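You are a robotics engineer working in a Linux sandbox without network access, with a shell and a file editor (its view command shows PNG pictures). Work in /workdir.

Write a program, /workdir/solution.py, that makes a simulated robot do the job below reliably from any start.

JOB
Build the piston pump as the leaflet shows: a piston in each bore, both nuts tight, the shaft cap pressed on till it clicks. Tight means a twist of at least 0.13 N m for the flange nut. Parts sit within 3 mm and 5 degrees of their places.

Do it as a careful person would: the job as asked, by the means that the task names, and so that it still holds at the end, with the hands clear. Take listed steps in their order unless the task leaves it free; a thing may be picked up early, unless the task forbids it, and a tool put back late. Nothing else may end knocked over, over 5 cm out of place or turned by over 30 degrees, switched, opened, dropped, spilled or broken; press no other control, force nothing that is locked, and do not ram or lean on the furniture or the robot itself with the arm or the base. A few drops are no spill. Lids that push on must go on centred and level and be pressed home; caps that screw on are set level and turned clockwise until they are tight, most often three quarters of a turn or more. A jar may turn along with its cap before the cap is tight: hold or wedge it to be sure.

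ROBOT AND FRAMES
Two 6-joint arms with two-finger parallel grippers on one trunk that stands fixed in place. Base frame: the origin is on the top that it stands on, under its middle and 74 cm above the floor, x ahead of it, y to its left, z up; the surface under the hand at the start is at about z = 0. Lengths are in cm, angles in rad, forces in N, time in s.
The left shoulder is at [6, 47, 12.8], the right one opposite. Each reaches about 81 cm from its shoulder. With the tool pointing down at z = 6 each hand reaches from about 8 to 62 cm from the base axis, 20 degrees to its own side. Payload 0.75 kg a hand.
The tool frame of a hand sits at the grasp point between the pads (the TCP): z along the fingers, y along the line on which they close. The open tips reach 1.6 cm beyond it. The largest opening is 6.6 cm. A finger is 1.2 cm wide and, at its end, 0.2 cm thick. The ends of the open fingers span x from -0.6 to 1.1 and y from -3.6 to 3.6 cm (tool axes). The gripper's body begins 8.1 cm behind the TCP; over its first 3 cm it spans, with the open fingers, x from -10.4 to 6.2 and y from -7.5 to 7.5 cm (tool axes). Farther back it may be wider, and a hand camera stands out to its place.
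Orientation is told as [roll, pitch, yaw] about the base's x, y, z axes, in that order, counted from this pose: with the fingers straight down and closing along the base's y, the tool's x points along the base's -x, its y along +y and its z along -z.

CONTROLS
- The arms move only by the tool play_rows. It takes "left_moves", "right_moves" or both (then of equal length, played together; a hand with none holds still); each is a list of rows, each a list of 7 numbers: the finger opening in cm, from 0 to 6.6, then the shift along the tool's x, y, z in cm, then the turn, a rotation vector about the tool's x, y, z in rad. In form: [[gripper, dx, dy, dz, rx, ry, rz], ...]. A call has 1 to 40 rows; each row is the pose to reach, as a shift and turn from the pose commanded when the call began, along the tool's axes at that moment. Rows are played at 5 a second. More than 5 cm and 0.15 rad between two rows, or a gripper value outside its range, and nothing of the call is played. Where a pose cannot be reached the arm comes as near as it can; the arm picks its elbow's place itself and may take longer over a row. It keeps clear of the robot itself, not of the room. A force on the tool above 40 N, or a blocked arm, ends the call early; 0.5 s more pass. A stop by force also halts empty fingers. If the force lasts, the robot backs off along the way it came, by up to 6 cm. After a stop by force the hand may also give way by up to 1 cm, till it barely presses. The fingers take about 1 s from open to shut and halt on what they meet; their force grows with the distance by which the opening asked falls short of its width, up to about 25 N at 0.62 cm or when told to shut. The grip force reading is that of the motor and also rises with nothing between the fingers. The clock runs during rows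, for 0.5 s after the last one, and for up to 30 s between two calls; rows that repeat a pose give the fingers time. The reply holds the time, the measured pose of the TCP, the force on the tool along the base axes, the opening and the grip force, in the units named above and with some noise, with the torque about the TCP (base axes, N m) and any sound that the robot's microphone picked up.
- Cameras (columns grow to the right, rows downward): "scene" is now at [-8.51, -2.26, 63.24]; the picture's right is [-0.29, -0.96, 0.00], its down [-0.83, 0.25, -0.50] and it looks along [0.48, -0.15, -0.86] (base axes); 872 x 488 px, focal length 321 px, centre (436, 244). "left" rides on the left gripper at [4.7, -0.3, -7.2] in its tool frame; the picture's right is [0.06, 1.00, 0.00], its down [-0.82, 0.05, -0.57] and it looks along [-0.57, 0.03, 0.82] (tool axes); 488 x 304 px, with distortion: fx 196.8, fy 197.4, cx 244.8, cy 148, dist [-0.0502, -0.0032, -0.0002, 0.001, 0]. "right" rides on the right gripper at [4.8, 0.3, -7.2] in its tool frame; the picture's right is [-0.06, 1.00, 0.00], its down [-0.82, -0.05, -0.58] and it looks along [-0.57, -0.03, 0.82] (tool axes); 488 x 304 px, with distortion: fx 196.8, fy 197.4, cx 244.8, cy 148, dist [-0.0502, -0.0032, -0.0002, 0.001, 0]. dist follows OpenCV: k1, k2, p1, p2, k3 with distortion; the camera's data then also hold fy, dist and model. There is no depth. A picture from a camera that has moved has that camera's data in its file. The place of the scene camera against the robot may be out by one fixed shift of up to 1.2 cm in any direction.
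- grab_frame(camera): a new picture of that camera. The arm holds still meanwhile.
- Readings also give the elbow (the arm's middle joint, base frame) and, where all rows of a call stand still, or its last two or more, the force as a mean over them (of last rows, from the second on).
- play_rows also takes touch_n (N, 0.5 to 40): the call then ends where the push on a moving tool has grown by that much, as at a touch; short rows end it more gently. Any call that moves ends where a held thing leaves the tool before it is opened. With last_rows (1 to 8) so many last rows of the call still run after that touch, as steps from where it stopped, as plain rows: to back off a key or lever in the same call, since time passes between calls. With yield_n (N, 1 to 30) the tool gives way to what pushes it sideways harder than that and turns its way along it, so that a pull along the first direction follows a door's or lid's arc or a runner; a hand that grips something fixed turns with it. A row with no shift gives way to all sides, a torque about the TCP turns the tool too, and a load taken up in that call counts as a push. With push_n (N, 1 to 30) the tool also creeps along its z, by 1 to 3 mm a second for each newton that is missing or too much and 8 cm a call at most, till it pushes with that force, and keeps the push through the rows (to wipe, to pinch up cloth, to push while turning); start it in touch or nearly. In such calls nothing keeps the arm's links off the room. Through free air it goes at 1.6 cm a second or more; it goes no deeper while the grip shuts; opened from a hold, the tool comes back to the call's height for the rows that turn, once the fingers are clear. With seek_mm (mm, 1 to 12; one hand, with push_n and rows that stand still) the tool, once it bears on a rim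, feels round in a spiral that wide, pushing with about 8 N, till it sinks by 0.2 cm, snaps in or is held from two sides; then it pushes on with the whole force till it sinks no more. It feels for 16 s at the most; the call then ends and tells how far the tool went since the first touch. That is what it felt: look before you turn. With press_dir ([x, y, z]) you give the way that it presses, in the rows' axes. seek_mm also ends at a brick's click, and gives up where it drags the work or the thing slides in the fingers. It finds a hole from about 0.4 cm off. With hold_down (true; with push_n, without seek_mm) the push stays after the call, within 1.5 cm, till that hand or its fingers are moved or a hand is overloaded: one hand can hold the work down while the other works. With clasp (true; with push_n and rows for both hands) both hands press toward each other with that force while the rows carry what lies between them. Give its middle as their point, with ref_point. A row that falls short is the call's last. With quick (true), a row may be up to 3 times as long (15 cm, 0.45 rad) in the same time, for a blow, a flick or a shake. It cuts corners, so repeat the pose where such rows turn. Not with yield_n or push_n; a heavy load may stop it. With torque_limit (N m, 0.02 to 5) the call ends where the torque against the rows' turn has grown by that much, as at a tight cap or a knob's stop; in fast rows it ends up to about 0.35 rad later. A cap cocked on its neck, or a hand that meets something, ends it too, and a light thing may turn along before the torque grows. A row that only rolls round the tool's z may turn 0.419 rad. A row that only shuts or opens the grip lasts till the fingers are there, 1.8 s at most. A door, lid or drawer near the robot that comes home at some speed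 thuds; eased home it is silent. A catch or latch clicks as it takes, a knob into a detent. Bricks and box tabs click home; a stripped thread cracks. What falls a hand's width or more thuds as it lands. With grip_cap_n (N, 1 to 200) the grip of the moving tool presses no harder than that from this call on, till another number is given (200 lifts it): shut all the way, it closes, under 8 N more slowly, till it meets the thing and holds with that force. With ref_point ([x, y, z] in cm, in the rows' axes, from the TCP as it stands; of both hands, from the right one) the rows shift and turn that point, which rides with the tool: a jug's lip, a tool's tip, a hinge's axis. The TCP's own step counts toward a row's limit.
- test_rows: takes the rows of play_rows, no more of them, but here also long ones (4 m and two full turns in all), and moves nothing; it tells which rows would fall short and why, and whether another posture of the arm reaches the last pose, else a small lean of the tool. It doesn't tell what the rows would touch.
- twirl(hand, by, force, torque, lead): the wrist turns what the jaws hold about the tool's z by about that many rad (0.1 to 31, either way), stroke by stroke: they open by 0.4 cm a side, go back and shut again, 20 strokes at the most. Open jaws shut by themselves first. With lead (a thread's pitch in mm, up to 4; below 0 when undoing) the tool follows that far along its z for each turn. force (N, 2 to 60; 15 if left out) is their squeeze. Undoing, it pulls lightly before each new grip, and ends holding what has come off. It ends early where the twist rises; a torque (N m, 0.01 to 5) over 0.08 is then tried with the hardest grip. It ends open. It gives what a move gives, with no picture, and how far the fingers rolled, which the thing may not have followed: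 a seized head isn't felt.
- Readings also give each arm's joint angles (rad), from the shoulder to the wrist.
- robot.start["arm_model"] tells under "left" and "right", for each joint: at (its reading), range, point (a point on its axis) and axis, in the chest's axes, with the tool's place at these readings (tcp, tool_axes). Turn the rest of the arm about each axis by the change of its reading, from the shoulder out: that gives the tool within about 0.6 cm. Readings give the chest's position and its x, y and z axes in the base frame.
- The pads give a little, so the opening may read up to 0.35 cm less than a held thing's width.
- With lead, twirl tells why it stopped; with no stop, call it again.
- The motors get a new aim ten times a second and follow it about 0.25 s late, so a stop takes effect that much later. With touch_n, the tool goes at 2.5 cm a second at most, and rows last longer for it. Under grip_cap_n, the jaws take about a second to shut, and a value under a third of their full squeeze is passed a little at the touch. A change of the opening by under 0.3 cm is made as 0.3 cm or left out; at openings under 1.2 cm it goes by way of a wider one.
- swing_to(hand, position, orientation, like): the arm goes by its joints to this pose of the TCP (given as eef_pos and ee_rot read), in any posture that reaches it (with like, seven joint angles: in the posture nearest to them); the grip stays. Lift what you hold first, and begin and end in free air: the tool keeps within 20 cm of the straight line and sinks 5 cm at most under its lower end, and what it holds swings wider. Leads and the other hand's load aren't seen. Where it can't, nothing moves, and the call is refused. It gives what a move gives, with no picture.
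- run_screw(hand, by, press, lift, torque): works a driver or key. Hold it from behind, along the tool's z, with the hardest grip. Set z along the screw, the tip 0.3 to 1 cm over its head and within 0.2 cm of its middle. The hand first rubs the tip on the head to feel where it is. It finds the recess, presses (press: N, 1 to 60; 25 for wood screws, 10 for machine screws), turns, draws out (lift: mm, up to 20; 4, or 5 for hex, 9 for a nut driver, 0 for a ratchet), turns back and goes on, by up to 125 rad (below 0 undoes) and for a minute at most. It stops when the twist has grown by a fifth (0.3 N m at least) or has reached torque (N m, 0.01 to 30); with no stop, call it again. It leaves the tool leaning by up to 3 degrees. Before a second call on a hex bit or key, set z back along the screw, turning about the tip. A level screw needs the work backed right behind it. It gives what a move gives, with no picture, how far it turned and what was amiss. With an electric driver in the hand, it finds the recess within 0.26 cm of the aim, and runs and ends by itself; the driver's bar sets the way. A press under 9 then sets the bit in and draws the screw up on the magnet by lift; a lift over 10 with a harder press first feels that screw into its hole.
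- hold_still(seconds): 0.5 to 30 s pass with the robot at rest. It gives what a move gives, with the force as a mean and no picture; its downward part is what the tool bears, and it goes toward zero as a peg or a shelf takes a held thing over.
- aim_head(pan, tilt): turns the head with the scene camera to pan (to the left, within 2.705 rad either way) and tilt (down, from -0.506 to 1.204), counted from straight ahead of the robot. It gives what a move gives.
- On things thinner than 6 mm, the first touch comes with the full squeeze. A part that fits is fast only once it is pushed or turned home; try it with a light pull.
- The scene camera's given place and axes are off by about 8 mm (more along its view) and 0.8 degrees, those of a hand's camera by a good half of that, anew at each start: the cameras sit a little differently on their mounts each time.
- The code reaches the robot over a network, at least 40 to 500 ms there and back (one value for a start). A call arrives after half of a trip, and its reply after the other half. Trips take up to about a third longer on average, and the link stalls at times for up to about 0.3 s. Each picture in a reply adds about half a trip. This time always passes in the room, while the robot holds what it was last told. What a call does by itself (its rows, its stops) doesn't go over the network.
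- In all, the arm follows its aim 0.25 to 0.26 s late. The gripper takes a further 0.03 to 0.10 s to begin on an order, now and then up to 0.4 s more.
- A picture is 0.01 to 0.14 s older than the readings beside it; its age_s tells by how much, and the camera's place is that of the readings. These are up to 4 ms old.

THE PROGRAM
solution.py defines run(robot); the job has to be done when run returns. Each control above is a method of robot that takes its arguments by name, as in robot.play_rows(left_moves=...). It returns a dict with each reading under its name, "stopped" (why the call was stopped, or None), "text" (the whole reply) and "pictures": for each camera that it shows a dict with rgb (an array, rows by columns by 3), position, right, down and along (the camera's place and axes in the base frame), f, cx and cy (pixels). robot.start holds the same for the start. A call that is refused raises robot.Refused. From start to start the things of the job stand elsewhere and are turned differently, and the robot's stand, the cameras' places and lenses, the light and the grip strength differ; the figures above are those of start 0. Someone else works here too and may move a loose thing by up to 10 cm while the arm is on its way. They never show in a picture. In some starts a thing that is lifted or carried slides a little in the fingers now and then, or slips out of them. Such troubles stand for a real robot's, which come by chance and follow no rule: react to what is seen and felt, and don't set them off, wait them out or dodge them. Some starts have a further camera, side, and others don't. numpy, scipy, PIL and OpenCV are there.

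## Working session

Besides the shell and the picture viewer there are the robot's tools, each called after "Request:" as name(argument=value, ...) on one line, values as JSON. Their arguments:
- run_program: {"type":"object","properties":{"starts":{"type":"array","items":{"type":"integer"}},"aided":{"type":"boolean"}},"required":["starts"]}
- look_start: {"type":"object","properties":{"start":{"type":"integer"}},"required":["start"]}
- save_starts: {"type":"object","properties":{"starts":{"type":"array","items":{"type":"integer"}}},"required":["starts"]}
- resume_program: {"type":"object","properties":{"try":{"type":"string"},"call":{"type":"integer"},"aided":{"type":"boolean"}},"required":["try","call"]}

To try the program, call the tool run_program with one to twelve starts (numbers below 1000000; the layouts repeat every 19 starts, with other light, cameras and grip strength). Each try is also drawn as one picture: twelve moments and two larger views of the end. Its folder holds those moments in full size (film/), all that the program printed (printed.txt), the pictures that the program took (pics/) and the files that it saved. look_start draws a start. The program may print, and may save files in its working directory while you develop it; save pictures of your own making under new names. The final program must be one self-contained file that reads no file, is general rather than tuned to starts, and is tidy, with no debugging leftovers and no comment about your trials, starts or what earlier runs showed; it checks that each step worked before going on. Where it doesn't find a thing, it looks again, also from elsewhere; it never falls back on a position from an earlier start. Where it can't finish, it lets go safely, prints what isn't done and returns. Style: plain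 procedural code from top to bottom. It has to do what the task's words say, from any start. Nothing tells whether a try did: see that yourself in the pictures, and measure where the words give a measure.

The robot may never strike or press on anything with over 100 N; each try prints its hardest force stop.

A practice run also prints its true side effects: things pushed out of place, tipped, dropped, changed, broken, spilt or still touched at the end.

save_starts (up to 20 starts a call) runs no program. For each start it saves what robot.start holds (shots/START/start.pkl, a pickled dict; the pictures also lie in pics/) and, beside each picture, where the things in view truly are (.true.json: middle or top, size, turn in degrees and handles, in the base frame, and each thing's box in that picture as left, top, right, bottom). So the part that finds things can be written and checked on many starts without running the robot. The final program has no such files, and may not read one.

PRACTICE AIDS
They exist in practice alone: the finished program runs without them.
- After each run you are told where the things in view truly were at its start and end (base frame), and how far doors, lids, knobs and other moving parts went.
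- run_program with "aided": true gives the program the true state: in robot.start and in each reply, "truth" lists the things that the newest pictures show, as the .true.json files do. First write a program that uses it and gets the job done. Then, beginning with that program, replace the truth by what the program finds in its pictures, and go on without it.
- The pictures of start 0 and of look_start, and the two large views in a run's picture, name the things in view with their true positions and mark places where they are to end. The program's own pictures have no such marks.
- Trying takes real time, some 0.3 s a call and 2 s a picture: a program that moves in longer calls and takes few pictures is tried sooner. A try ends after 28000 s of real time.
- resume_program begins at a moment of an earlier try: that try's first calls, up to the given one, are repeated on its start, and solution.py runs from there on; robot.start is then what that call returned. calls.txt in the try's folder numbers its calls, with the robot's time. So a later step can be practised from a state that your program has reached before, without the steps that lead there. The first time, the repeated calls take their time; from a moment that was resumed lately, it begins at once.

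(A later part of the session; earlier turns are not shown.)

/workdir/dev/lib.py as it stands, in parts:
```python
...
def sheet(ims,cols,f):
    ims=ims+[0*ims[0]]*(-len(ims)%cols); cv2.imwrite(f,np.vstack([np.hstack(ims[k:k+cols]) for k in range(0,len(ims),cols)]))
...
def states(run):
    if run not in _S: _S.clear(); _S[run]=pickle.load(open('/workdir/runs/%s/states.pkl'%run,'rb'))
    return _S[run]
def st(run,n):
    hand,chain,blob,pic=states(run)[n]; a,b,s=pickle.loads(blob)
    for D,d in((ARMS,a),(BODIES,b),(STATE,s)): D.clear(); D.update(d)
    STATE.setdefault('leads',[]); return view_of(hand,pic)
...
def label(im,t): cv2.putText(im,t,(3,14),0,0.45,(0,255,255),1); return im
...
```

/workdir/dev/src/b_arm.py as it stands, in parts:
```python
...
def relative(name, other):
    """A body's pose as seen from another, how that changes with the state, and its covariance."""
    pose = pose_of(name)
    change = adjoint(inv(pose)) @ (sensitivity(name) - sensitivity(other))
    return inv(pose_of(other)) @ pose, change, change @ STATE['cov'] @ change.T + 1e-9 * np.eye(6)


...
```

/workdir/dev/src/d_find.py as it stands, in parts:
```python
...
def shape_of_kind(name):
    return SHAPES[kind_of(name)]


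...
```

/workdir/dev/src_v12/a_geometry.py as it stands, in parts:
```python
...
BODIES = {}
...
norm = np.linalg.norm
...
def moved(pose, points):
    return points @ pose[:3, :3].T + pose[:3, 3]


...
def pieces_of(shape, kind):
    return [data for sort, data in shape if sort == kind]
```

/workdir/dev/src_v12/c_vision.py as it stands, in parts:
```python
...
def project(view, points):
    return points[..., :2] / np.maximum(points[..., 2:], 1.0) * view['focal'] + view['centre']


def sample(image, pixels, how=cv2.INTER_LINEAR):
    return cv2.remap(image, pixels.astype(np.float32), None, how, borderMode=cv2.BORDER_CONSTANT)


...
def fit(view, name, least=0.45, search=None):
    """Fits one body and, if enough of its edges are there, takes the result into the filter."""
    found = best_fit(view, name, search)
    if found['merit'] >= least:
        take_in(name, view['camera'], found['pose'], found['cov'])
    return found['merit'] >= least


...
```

```bash
cd /workdir/dev; cat src/h_special.py src/i_main.py; cat lib.py; cat pw.py; cat mk.sh; ls
```

```text
# ---------------------------------------------------------------- pistons, nuts and cap

STROKE = TURN / 6
DROP_PER_STROKE = 0.025
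TIGHT = 0.21
ROLL = np.eye(6)[5]


def tops_of(names):
    return np.array([moved(pose_of(name), np.array([0, 0, part_of(name).height])) for name in names])


def check_seats(hand, seats, home=False):
    """Sees how high each of these parts stands in its seat."""
    view = look(hand)
    for name, seat in seats.items():
        if not find_on_seat(view, name, seat, home):
            raise Mishap(name)


def press(seats, beyond):
    """Presses one or two parts with the fingertips until they are home or this far beyond. Gives the height that is left:
    from above, touch tells that better than sight."""
    names = list(seats)
    seat, tops = seats[names[0]], tops_of(names)
    home = seat_pose(seat)[2, 3] + part_of(names[0]).height
    middle, across = tops.mean(0), tops[-1] - tops[0]
    headings = np.arctan2(across[1], across[0]) + TURN / 4 + np.arange(0, TURN, TURN / (2 if len(names) == 2 else 16))
    opening = 2.3 if 'bearing' in seats else max(0.3, norm(across) - 0.25)
    hand, (tool, _) = easiest([[tool_pose((*middle[:2], z + 0.4), heading, tilt) @ frame(-TIP) for z in (middle[2], home)]
                               for heading in headings for tilt in TILTS], 3.2, opening, names)
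    tips = TIP + (0.4 * (lean_of(tool @ POINTING_DOWN) > 0.1), 0, 0.1)

    def over(points, height):
        pose = tool.copy()
        pose[:3, 3] = (*points.mean(0)[:2], points[:, 2].max() + height) - tool[:3, :3] @ tips
        return pose
    ARMS[hand]['opening'] = opening
    travel(hand, over(tops, 3.4))
    check_seats(hand, seats)
    if not all(is_seated(name, seats[name]) for name in names):
        return np.inf
    use_trim(hand, 'press', kind_of(names[0]))
    doubt = max(0, tops[:, 2].max() - tops_of(names)[:, 2].max())
    dive(hand, over(tops_of(names), doubt + 1.3), tips)
    refit_round(look(hand), seat)
    line_up(hand, over(tops_of(names), doubt + 0.5), tips, 0.1)
    homes = np.array(places_of(names)) if kind_of(names[0]) == 'piston' else tops_of(names)
    homes[:, 2] = home - beyond
    left = push_down(hand, over(homes, 0), tips, 4.2) - beyond
    slide(hand, raised(pose_of(hand), tops[:, 2].max() + 3.4 - moved(pose_of(hand), tips)[2]), 1.0)
    loosen_pump()
    check_seats(hand, seats, left < 0.5)
    return left


def press_in(seats, clicks=0):
    """Brings one or two push-fit parts into their seats and presses them home, with as many clicks as they should give."""
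    clicks += STATE['clicks']
    for attempt in range(6):
        for name, seat in seats.items():
            install(name, seat)
        try:
            if press(seats, 0.6 * (STATE['clicks'] < clicks)) < 0.25 + 0.05 * attempt and STATE['clicks'] >= clicks:
                break
        except Mishap as mishap:
            recover(mishap.args[0])
    else:
        raise Stuck(f'the {name} does not go home')
    for name, seat in seats.items():
        place_body(name, seat.carrier, seat.pose, IN_PLACE * PLAY['shaft'])


def fit_pistons(numbers):
    """The loose retainer tips if one piston is pushed into it alone. So the first two are stood on opposite holes and
    pressed in together; they then hold the retainer for the others."""
    release = 4.0 if len(numbers) == 2 else 1.8
    press_in({f'piston {number + 1}': Seat('barrel', upright(*polar(BORE_CIRCLE, number * TURN / 7), 1.1), 4.3, release)
              for number in numbers})


def is_tight(hand, end):
    """Turns on in small steps until the twist stays high, or the nut's corners begin to force the jaws apart."""
    arm, twists, width = ARMS[hand], [0, 0], ARMS[hand]['width']
    while arm['command'][5] < end + 0.3:
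        reply = send(hand, [arm['command'] + 0.03 * ROLL] * 2)
        twists.append(abs(np.dot(reply[hand + '_wrist_torque'], pose_of(hand)[:3, 2])))
        width = min(width, arm['width'])
        if min(twists[-3:]) > TIGHT or arm['width'] > width + 0.045:
            return np.mean(twists[-3:]) > 0.16
        if len(twists) > 6 and np.mean(twists[-4:]) < 0.09:
            break
    return False


def run_nut(name, hand, first, angle):
    """Screws a nut down by rolling the wrist to and fro, and tells whether it got tight. The jaws begin open round it."""
    arm, nut, lag = ARMS[hand], BODIES[name]['pose'], np.array([0, 0, -0.1])
    widest = part_of(name).width + 0.15 + 0.6 * lean_of(first @ POINTING_DOWN)

    def goal():
        return raised(pose_of('base') @ first, nut[2, 3])

    def stroke_start():
        q = motor_angles(hand, frame(lag) @ goal())
        return q + (leads(hand, q)[1] + arm['trim']['angles']) * (1 - ROLL)
    start = stroke_start()
    send(hand, [start + angle * ROLL])
    for _ in range(48):
        lag = np.clip(lag + 0.5 * miss(hand, goal(), TIP * (0, 0, 1)), -0.7, 0.7)
        set_grip(hand, 0)
        if not part_of(name).width - 0.25 < arm['width'] < widest:
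            return False
        angles = np.linspace(angle, STROKE, 2 + int((STROKE - angle) / (0.1 if nut[2, 3] < 5.4 else 0.22)))[1:]
        if send(hand, [start + turned * ROLL for turned in angles], torque_limit=0.13)['stopped']:
            return is_tight(hand, start[5] + STROKE)
        if arm['width'] > widest:
            return False
        nut[2, 3], arm['opening'] = max(5.2, nut[2, 3] - DROP_PER_STROKE), 2.6
        end, start, angle = arm['command'], stroke_start(), 0
        send(hand, [end, start + STROKE * ROLL, start])
    return False


def check_nut(hand, name):
    view = look(hand)
    refit_round(view, Seat('base', None, 0))
    loosen(name, (0.03, 0.03, 0.03, 0.005, 0.005, 0.25))
    if not track(view, name, (0.05, 0.05, 0.4, 0.02, 0.02, 0.2)):
        raise Mishap(name)


def tighten(name, side):
    """The fingers have room for a sixth of a turn only, facing the housing and leaning a little away from it.
    At the edge of its reach the hand also has to lean aside."""
    stud = pose_of('base') @ upright(side * STUD, 0, 0.4, np.pi * (side > 0))
    starts = [stud @ frame(rotation=(aside, -away, 0)) @ tool_pose((0, 0, 0), heading + STROKE / 2) @ frame(-TIP * (0, 0, 1))
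              for away, aside, heading in grid((0.08, 0, 0.16, 0.3), (0, -0.1, 0.1, -0.2, 0.2), (0, -0.15, 0.15, -0.3, 0.3))
              if aside or not heading]
    hand, (first, _) = easiest([[raised(start, 5.2), raised(start, 5.2) @ upright(yaw=STROKE)] for start in starts],
                               3.3, 2.6, [name], 0.3)
    first = inv(pose_of('base')) @ raised(first, -5.2)
    facing = yaw_of(first @ upright(yaw=STROKE / 2))

    def above(height, angle):
        return raised(pose_of('base') @ first, BODIES[name]['pose'][2, 3] + height) @ upright(yaw=angle)
    ARMS[hand]['opening'] = 2.8
    travel(hand, above(4.0, STROKE / 2))
    check_nut(hand, name)
    angle = (facing - yaw_of(BODIES[name]['pose']) + 0.08) % STROKE - 0.08
    use_trim(hand, 'turn', name)
    dive(hand, above(1.8, angle), TIP)
    line_up(hand, above(0.05, angle), TIP, 0.12)
    tight = run_nut(name, hand, first, angle)
    BODIES[name]['pose'] = upright(side * STUD, 0, BODIES[name]['pose'][2, 3], yaw_of(relative(hand, 'base')[0]) + STROKE / 2)
    let_go(hand, 2.8, 3.5)
    check_nut(hand, name)
    return tight and BODIES[name]['pose'][2, 3] < 5.6


def fit_nut(name, side):
    for _ in range(8):
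        if not on_pump(name):
            install(name, Seat('base', upright(side * STUD, 0, 5.2), 1.8, 1.1))
        try:
            if tighten(name, side):
                return
        except Mishap as mishap:
            recover(mishap.args[0])
    raise Stuck(f'{name} does not get tight')




# ---------------------------------------------------------------- the job

def nearer_stud():
    """The side of the base whose stud is nearer to the nuts."""
    return 1 if 'nut 1' not in BODIES or relative('nut 1', 'base')[0][0, 3] > 0 else -1


def fit_nuts():
    side = nearer_stud()
    fit_nut('nut 1', side)
    fit_nut('nut 2', -side)


STEPS = [
    ('valve plate', install, 'valve plate', Seat('base', upright(z=4.0), 1.6)),
    ('barrel', install, 'barrel', Seat('base', upright(z=4.6), 1.0)),
    ('collar', install, 'collar', Seat('barrel', upright(z=4.0), 1.0)),
    ('retainer', install, 'retainer', Seat('barrel', upright(z=4.9), 0.5)),
    *[(f'piston in bore {numbers[0] + 1}', fit_pistons, numbers) for numbers in ((0, 3), (5,), (1,), (4,), (6,), (2,))],
    ('shaft', press_in, {'shaft': Seat('barrel', upright(z=1.0), 4.4, 0.1)}),
    ('thrust plate', install, 'thrust plate', Seat('barrel', upright(z=5.85), 5.95)),
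    ('bearing', press_in, {'bearing': Seat('barrel', upright(z=6.4), 5.4, 4.3)}),
    ('housing', install, 'housing', Seat('base', upright(z=4.0), 7.0)),
    ('nuts', fit_nuts),
    ('cap', press_in, {'cap': Seat('barrel', upright(z=10.25), 1.55, 0.25)}, 1),
]


def clear_hands():
    """Sets down what is still held and takes both hands away from the work."""
    for arm in ARMS.values():
        if arm['held']:
            recover(arm['held'])
    if STATE['busy']:
        park(STATE['busy'])


def run(robot):
    begin(robot)
    done = 0
    try:
        look_round()
        for _, action, *arguments in STEPS:
            action(*arguments)
            done += 1
    except (Stuck, robot.Refused) as trouble:
        print(f'Stopped, because {trouble}. Not done:', ', '.join(step[0] for step in STEPS[done:]))
    try:
        clear_hands()
    except (Stuck, Mishap, robot.Refused) as trouble:
        print('The hands could not be cleared:', trouble)
import glob,pickle,types,sys,time,json
exec(compile(''.join(open(f).read() for f in sorted(glob.glob('/workdir/dev/src/*.py'))),'src','exec'))
np.set_printoptions(precision=3,suppress=True,linewidth=220)
def overlay(view,names,S=3,col=((255,0,255),(0,255,255),(0,255,0),(0,0,255),(255,255,0))):
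    im=cv2.resize(np.clip(view['image'],0,255).astype(np.uint8),None,fx=S,fy=S,interpolation=cv2.INTER_CUBIC)[...,::-1].copy()
    for k,n in enumerate(names):
        e,_=visible_edges(view,n)
        for u in project(view,moved(inv(pose_of(view['camera']))@pose_of(n),e[:,:3])): cv2.circle(im,tuple(np.round(((u+.5)*S-.5)*16).astype(int).tolist()),int(5*S+2),col[k%len(col)],-1,cv2.LINE_AA,4)
    return im
def sheet(ims,cols,f):
    ims=ims+[0*ims[0]]*(-len(ims)%cols); cv2.imwrite(f,np.vstack([np.hstack(ims[k:k+cols]) for k in range(0,len(ims),cols)]))
def reset(start):
    ARMS.clear(); BODIES.clear(); STATE.clear(); begin(types.SimpleNamespace(start=start))
_S={}
def states(run):
    if run not in _S: _S.clear(); _S[run]=pickle.load(open('/workdir/runs/%s/states.pkl'%run,'rb'))
    return _S[run]
def st(run,n):
    hand,chain,blob,pic=states(run)[n]; a,b,s=pickle.loads(blob)
    for D,d in((ARMS,a),(BODIES,b),(STATE,s)): D.clear(); D.update(d)
    STATE.setdefault('leads',[]); return view_of(hand,pic)
def crop(view,im,name,size=300,S=3,z=None):
    p=moved(inv(pose_of(view['camera']))@pose_of(name),np.array([0,0,part_of(name).height/2 if z is None else z])); u=(project(view,p)*S).astype(int)
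    im=cv2.copyMakeBorder(im,size,size,size,size,0); u=np.clip(u,0,np.array(im.shape[1::-1])-2*size)+size
    return im[u[1]-size//2:u[1]+size//2,u[0]-size//2:u[0]+size//2].copy()
def label(im,t): cv2.putText(im,t,(3,14),0,0.45,(0,255,255),1); return im
def sup_overlay(view,name,pose,S=6,edges=None):
    e=visible_edges(view,name)[0] if edges is None else edges
    px,nm,_=linearised(view,e,pose); off,cl=nearest_edges(view,px,nm,1.5); w=cl*np.exp(-(off/0.9)**2)
    im=cv2.resize(np.clip(view['image']*1.25,0,255).astype(np.uint8),None,fx=S,fy=S,interpolation=cv2.INTER_CUBIC)[...,::-1].copy()
    for u,x in zip(px,w): cv2.circle(im,tuple(np.round(((u+.5)*S-.5)*16).astype(int).tolist()),30,(255*(1-x),255*x,255*(1-x)),-1,cv2.LINE_AA,4)
    return im
def ckload(run,tag):
    a,b,s=pickle.loads(pickle.load(open('/workdir/runs/%s/ck.pkl'%run,'rb'))[tag][1])
    for D,d in((ARMS,a),(BODIES,b),(STATE,s)): D.clear(); D.update(d)
def main(robot):
    whole(robot)
#!/bin/bash
cd /workdir/dev; cat src/*.py harness.py "$@" > ../solution.py; python3 -m py_compile ../solution.py
V0.pkl
V1.pkl
V2.pkl
V3.pkl
crop.py
d1.py
d10.py
d2.py
d3.py
d4.py
d5.py
d6.py
d7.py
d8.py
d9.py
dl.py
e1.py
e10.py
e11.py
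e12.py
e13.py
e14.py
e15.py
e16.py
e17.py
e18.py
e19.py
e2.py
e20.py
e21.py
e22.py
e23.py
e24.py
e25.py
e26.py
e27.py
e28.py
e29.py
e3.py
e30.py
e31.py
e32.py
e33.py
e34.py
ed.py
f1.py
f2.py
g1.py
g2.py
g20.py
g21.py
g22.py
g3.py
g4.py
g5.py
g6.py
g7.py
g8.py
g9.py
h1.py
h2.py
harness.py
holds.py
ins.py
k1.py
k2.py
k3.py
k4.py
k5.py
kin.py
lib.py
mc.py
mk.sh
mont.py
o1.py
o2.py
o3.py
o4.py
o5.py
o6.py
o7.py
off.py
p.json
p1.py
p10.py
p11.py
p12.py
p13.py
p14.py
p15.py
p16.py
p17.py
p18.py
p19.py
p2.py
p20.py
p21.py
p22.py
p23.py
p3.py
p4.py
p5.py
p6.py
p7.py
p8.py
p9.py
pd.py
pw.py
q1.py
q2.py
q3.py
q4.py
q5.py
q6.py
r1.py
r10.py
r2.py
r3.py
r4.py
r5.py
r6.py
r7.py
r8.py
r9.py
redo.py
replay.py
res.py
rot.py
s1.py
s2.py
s3.py
s4.py
src
src_v1
src_v10
src_v11
src_v12
src_v2
src_v3
src_v4
src_v5
src_v6
src_v7
src_v8
src_v9
stat2.py
t1.py
t10.py
t11.py
t2.py
t20.py
t3.py
t4.py
t5.py
t6.py
tr.sh
und.py
x1.py
x2.py
x3.py
x4.py
xlib.py
```

```bash
cd /workdir/dev; ./tr.sh 067_start85 1 140 all | head -120; cat tr.sh
```

```text
 look 6 left
 look 8 left
 look 10 left
 look 12 left
 look 14 left
 look 16 left
 look 19 right
 look 21 right
 look 23 right
 look 25 right
 look 27 right
 look 29 right
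 LOOK AT [ 7.56 -25.88 0. ] 24 0
 travel 31 right [ 7.12 -31.86 24. ] miss [ 0.18 0. -0.07] t 71.3
 look 32 right
!! FOUND shaft rack None [ 10.38 -26.82 0.01 0. 0. -1.02]
 SURVEY [('base', array([28.06, -4.84, -1.59])), ('plate rack', array([44.61, 10.92, -1.56])), ('piston rack', array([24.16, 15.82, -1.13])), ('shaft 
== checkpoint survey call 32 t 71.3 cpu 14
STEP 0 valve plate
TAKE valve plate left tilt 0.15 [44.48 19.42 2.39]
 travel 33 right [ 32. -47. 36.] miss [ 0.12 -0.07 -0.01] t 78.5
 travel 34 left [44.57 19.29 14.17] miss [ 0.1 -0.02 -0.25] t 82.5
 look 35 left
 dive 36 [-0.5 -0.2 1.8] rot [-0. -2. -1.] n 1 trim [ 0. 3. 2. 1. -6. 1.]
 look 37 left
 dive 38 [ 0.4 0.1 -0. ] rot [-3. 2. -2.] n 2 trim [ 1. 2. 3. -2. -7. 4.]
 grip 39 0 -> width 5.72 force 26.1
 slide 40 [44.59 19.36 7.85]
 look 41 left
 hold True [-0.5 0.01 -1.77 -0.05 0.14 -0.6 ]
PUT valve plate base [0. 0. 4. 0. 0. 0.]
 travel 42 left [28.2 -5.09 10.41] miss [ 0.06 -0.01 -0.82] t 98.4
 look 43 left
 hold True [-0.49 0.01 -1.77 -0.05 0.14 -0.6 ]
 dive 44 [-1.4 -0.5 0.6] rot [1. 1. 2.] n 1 trim [ 1. 8. -12. -1. 6. -1.]
 look 45 left
 hold True [-0.48 0. -1.78 -0.05 0.14 -0.6 ]
 dive 46 [ 0.7 -0.7 0.8] rot [0. 1. 1.] n 2 trim [ 2. 6. -9. -2. 4. -0.]
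 dive 47 [-0.1 0.5 0.1] rot [ 3. -2. -1.] n 3 trim [ 2. 7. -10. -1. 5. -1.]
 dive 48 [1.3 0.3 3.5] rot [ 4. -3. 0.] n 3 trim [ 2. 7. -10. -1. 5. -1.]
 lower 49 [28.28 -5.11 6.91] lag [1.2 0.3 4.4] [-0.8, 3.0, 6.6]
 lower 50 [28.27 -5.14 6.81] lag [2.1 0.2 6. ] [0.3, -0.9, 14.4]
 lower 51 [28.28 -5.13 6.8 ] lag [3. 0.4 6.9] [2.5, -5.9, 6.2]
 pushed 51 left 0.87 [1.5 0.2 8.7]
 look 52 left
 hold True [-0.74 -0.01 -1.67 -0.17 0.58 -0.59]
 slide 53 [28.31 -5.13 8.26]
 look 54 left
 hold True [-0.67 0.01 -1.61 -0.14 0.54 -0.6 ]
!! MISHAP valve plate ['carry', 'put', 'insert'] [28.12 -4.83 6.63]
== checkpoint mishap54 call 54 t 117.3 cpu 18
 travel 55 left [41. -9. 5.98] miss [-0.1 -0.42 0.05] t 123.8
 lower 56 [40.94 -9. 5.2 ] lag [-0.3 -0.4 -0.2] [-5.5, 8.8, -0.3]
 lower 57 [40.94 -8.88 4.48] lag [-1.4 -0.1 -0.1] [0.1, -2.1, 1.0]
 lower 58 [41.15 -9.06 3.93] lag [0.4 0.9 1.5] [-2.8, 5.6, 1.2]
 lower 59 [40.76 -9.02 3.15] lag [-1.3 -1.6 -0.8] [1.3, -1.4, 1.2]
 lower 60 [41.09 -9.14 2.51] lag [ 0.9 -0.8 0.6] [-6.1, 8.5, 0.0]
 lower 61 [41.15 -9.03 1.94] lag [1.5 0.3 1.4] [0.0, -1.1, 6.6]
 pushed 61 left -0.03 [ 1.2 1.1 -0.3]
 grip 62 6.6 -> width 6.55 force 0.2
 slide 63 [40.96 -9.07 5.53]
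 LOOK AT [41.36 -9.35 0. ] 24 0
 travel 64 left [32. 47. 36.] miss [-0.16 0.16 0.03] t 144.7
 travel 65 right [ 35.2 -15.91 24. ] miss [ 0.17 -0.14 -0.03] t 148.4
 look 66 right
 LOOK AT [41.16 -9.67 1.27] 8 0
 travel 67 right [ 39.1 -11.85 9.27] miss [-0.11 -0.02 0.02] t 153.6
 look 68 right
 LOOK AT [41.16 -9.67 1.27] 8 0.9
 travel 69 right [ 41.59 -12.64 9.27] miss [ 0.08 0.12 -0.23] t 159.8
 look 70 right
!! FOUND valve plate None [41.36 -9.46 -0.04 -0. -0.01 1.6 ]
TAKE valve plate right tilt 0.00 [41.36 -9.46 -0.04]
 travel 71 right [41.56 -9.15 14.13] miss [ 0.14 -0.08 -0.12] t 164.2
 look 72 right
 dive 73 [2. 0.8 1.3] rot [-3. 4. -0.] n 1 trim [-2. -2. 9. 2. -2. -2.]
 look 74 right
 dive 75 [-2.4 -0.5 0.2] rot [ 1. -2. -1.] n 2 trim [-1. 2. 3. 1. -0. -0.]
 dive 76 [ 0.2 -0.7 1. ] rot [ 2. -1. -0.] n 3 trim [-0. 1. 5. 1. -3. 0.]
 grip 77 0 -> width 5.72 force 25.3
!! STOPPED 78 stopped in row 6 (right hand): the held thing left the tool; the commanded pose is now the
!! MISHAP valve plate ['slide', 'follow', 'send'] [41.5 -9.46 3.93]
== checkpoint mishap78 call 78 t 179.0 cpu 27
 grip 79 1.2 -> width 1.2 force 0.2
 slide 80 [41.81 -9.01 11.08]
 LOOK AT [41.5 -9.46 0. ] 24 0
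 travel 82 right [ 35.32 -16. 24. ] miss [ 0.18 0.16 -0.1 ] t 186.4
 look 83 right
 LOOK AT [ 40.98 -10.05 1.27] 8 0
 travel 84 right [ 38.91 -12.23 9.27] miss [ 0.04 -0.01 -0.48] t 191.5
 look 85 right
 LOOK AT [ 40.98 -10.05 1.27] 8 0.9
 travel 86 right [ 41.4 -13.02 9.27] miss [-0.01 0.11 -0.19] t 197.5
 look 87 right
!! FOUND valve plate None [41.37 -9.54 -0.03 0. -0. 1.6 ]
TAKE valve plate right tilt 0.00 [41.37 -9.54 -0.03]
 travel 88 right [41.41 -9.18 14.13] miss [ 0.2 -0.16 -0.19] t 201.2
 look 89 right
 dive 90 [-0.4 1.3 0.7] rot [-2. -1. -1.] n 3 trim [-1. 2. 4. 1. -2. 1.]
 look 91 right
 dive 92 [ 0.7 -0.1 -1.4] rot [-2. 3. -3.] n 4 trim [-1. 2. 3. 1. -0. 1.]
 grip 93 0 -> width 5.74 force 25.8
 slide 94 [41.27 -9.09 5.36]
 look 95 right
 hold True [-0.53 -0. -1.65 -0. 0. 0.14]
PUT valve plate base [ 0. 0. 4. -0. -0. -3.14]
 travel 96 right [28.2 -4.36 10.27] miss [ 0.31 -0.01 0.05] t 216.7
 look 97 right
 hold True [-0.53 -0. -1.65 -0. -0. 0.14]
 dive 98 [0.8 1. 1.3] rot [-7. 6. -1.] n 1 trim [-3. 6. -5. 2. 8. -3.]
 look 99 right
 hold True [-0.53 -0. -1.65 -0. 0. 0.14]
 dive 100 [ 1.5 -0. -0.8] rot [ 2. -2. -0.] n 2 trim [-3. 2. 0. 2. 6. -2.]
 dive 101 [-1.1 -0. -0. ] rot [ 4. -4. -0.] n 3 trim [-2. 2. 0. 1. 4. -2.]
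 dive 102 [-0.2 -0.1 1.4] rot [ 2. -2. -0.] n 4 trim [-2. 2. 2. 1. 1. -1.]
 dive 103 [-0.9 -0.3 -0.2] rot [ 4. -4. 2.] n 4 trim [-2. 2. 2. 1. 1. -1.]
 lower 104 [28.2 -4.49 5.92] lag [-0.9 -0.6 -0.3] [2.2, 1.5, 1.4]
 lower 105 [28.17 -4.43 5.75] lag [-1. -0.4 0.2] [0.6, 1.1, 1.1]
 pushed 105 left -0.03 [-0.4 -0. -0.3]
 look 106 right
#!/bin/bash
# tr.sh run first last [nofit]: trace lines between call numbers
python3 - "$@" <<'P'
import sys,re
run,a,b=sys.argv[1],int(sys.argv[2]),int(sys.argv[3]); n=0
for l in open('/workdir/runs/%s/trace.txt'%run):
    m=re.match(r'\s*(look|dive|lower|travel|grip|pushed|S|STOPPED) (\d+)',l)
    if m: n=int(m[2])
    if a<=n<=b and not(len(sys.argv)>4 and re.match(r'\s*fit (%s)'%('.' if sys.argv[4]=='all' else sys.argv[4]),l)): print(re.sub(r' +',' ',l.rstrip())[:150])
P
```

```bash
cd /workdir/dev; cat > v1.py <<'E'
from lib import *
def rect(run,n,name,z,R=3.2,N=400):
    v=st(run,n); fit(v,name)
    P=relative(name,v['camera'])[0]
    g=np.mgrid[R:-R:N*1j,-R:R:N*1j]; pts=np.dstack([g[1],g[0],0*g[0]+z])
    im=np.clip(sample(v['image'],project(v,moved(P,pts)),cv2.INTER_CUBIC)*1.2,0,255).astype(np.uint8)[...,::-1].copy()
    e=np.vstack(pieces_of(shape_of_kind(name),'edge')); e=e[abs(e[:,2]-z)<0.01]
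    for p in e: cv2.circle(im,(int((p[0]+R)/2/R*(N-1)*16),int((R-p[1])/2/R*(N-1)*16)),20,(0,255,0),-1,cv2.LINE_AA,4)
    return label(im,'%s %d'%(run,n))
if __name__=='__main__':
    ims=[rect('067_start85',n,'valve plate',0.6) for n in (37,41,70,74,109)]
    ims+=[rect('067_start80',n,'valve plate',0.6) for n in sorted(states('067_start80')) if 34<n<39]
    ims+=[rect('067_start86',n,'valve plate',0.6) for n in sorted(states('067_start86')) if 31<n<37]
    sheet(ims[:8],4,'/tmp/a.jpg')
E
python3 v1.py
```

```text
Traceback (most recent call last):
  File "/workdir/dev/v1.py", line 13, in <module>
    ims+=[rect('067_start86',n,'valve plate',0.6) for n in sorted(states('067_start86')) if 31<n<37]
          ~~~~^^^^^^^^^^^^^^^^^^^^^^^^^^^^^^^^^^^
  File "/workdir/dev/v1.py", line 3, in rect
    v=st(run,n); fit(v,name)
                 ~~~^^^^^^^^
  File "src", line 722, in fit
  File "src", line 711, in best_fit
  File "src", line 612, in visible_edges
  File "src", line 359, in pose_of
KeyError: 'valve plate'
```

View /tmp/a.jpg

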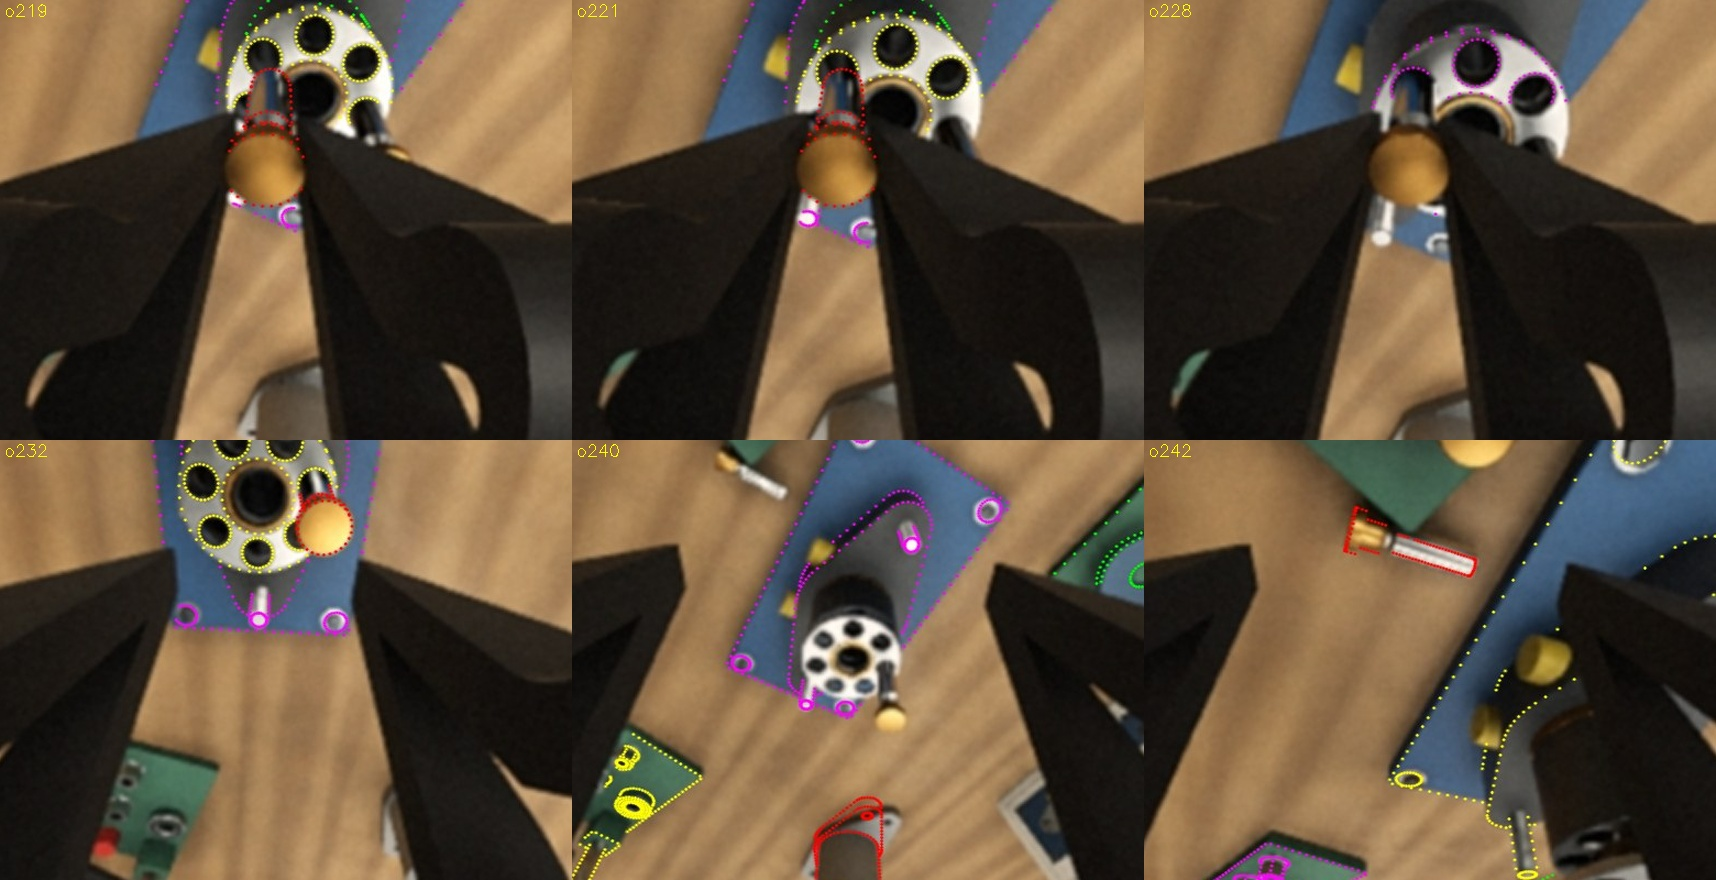

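```bash
cd /workdir/dev; sed -i 's/if 31<n<37\]/if 33<n<40][:2]/' v1.py; python3 - <<'E'
from v1 import *
ims=[rect('067_start85',n,'valve plate',0.6) for n in (37,41,70,74,109)]
for run in ('067_start80','067_start86','067_start82'):
    k=0
    for n in sorted(states(run)):
        v=st(run,n)
        if 'valve plate' in BODIES and norm(relative('valve plate',v['camera'])[0][:3,3])<14:
            ims.append(rect(run,n,'valve plate',0.6)); break
sheet(ims[:8],4,'/tmp/a.jpg')
E
```

```text
(no output)
```

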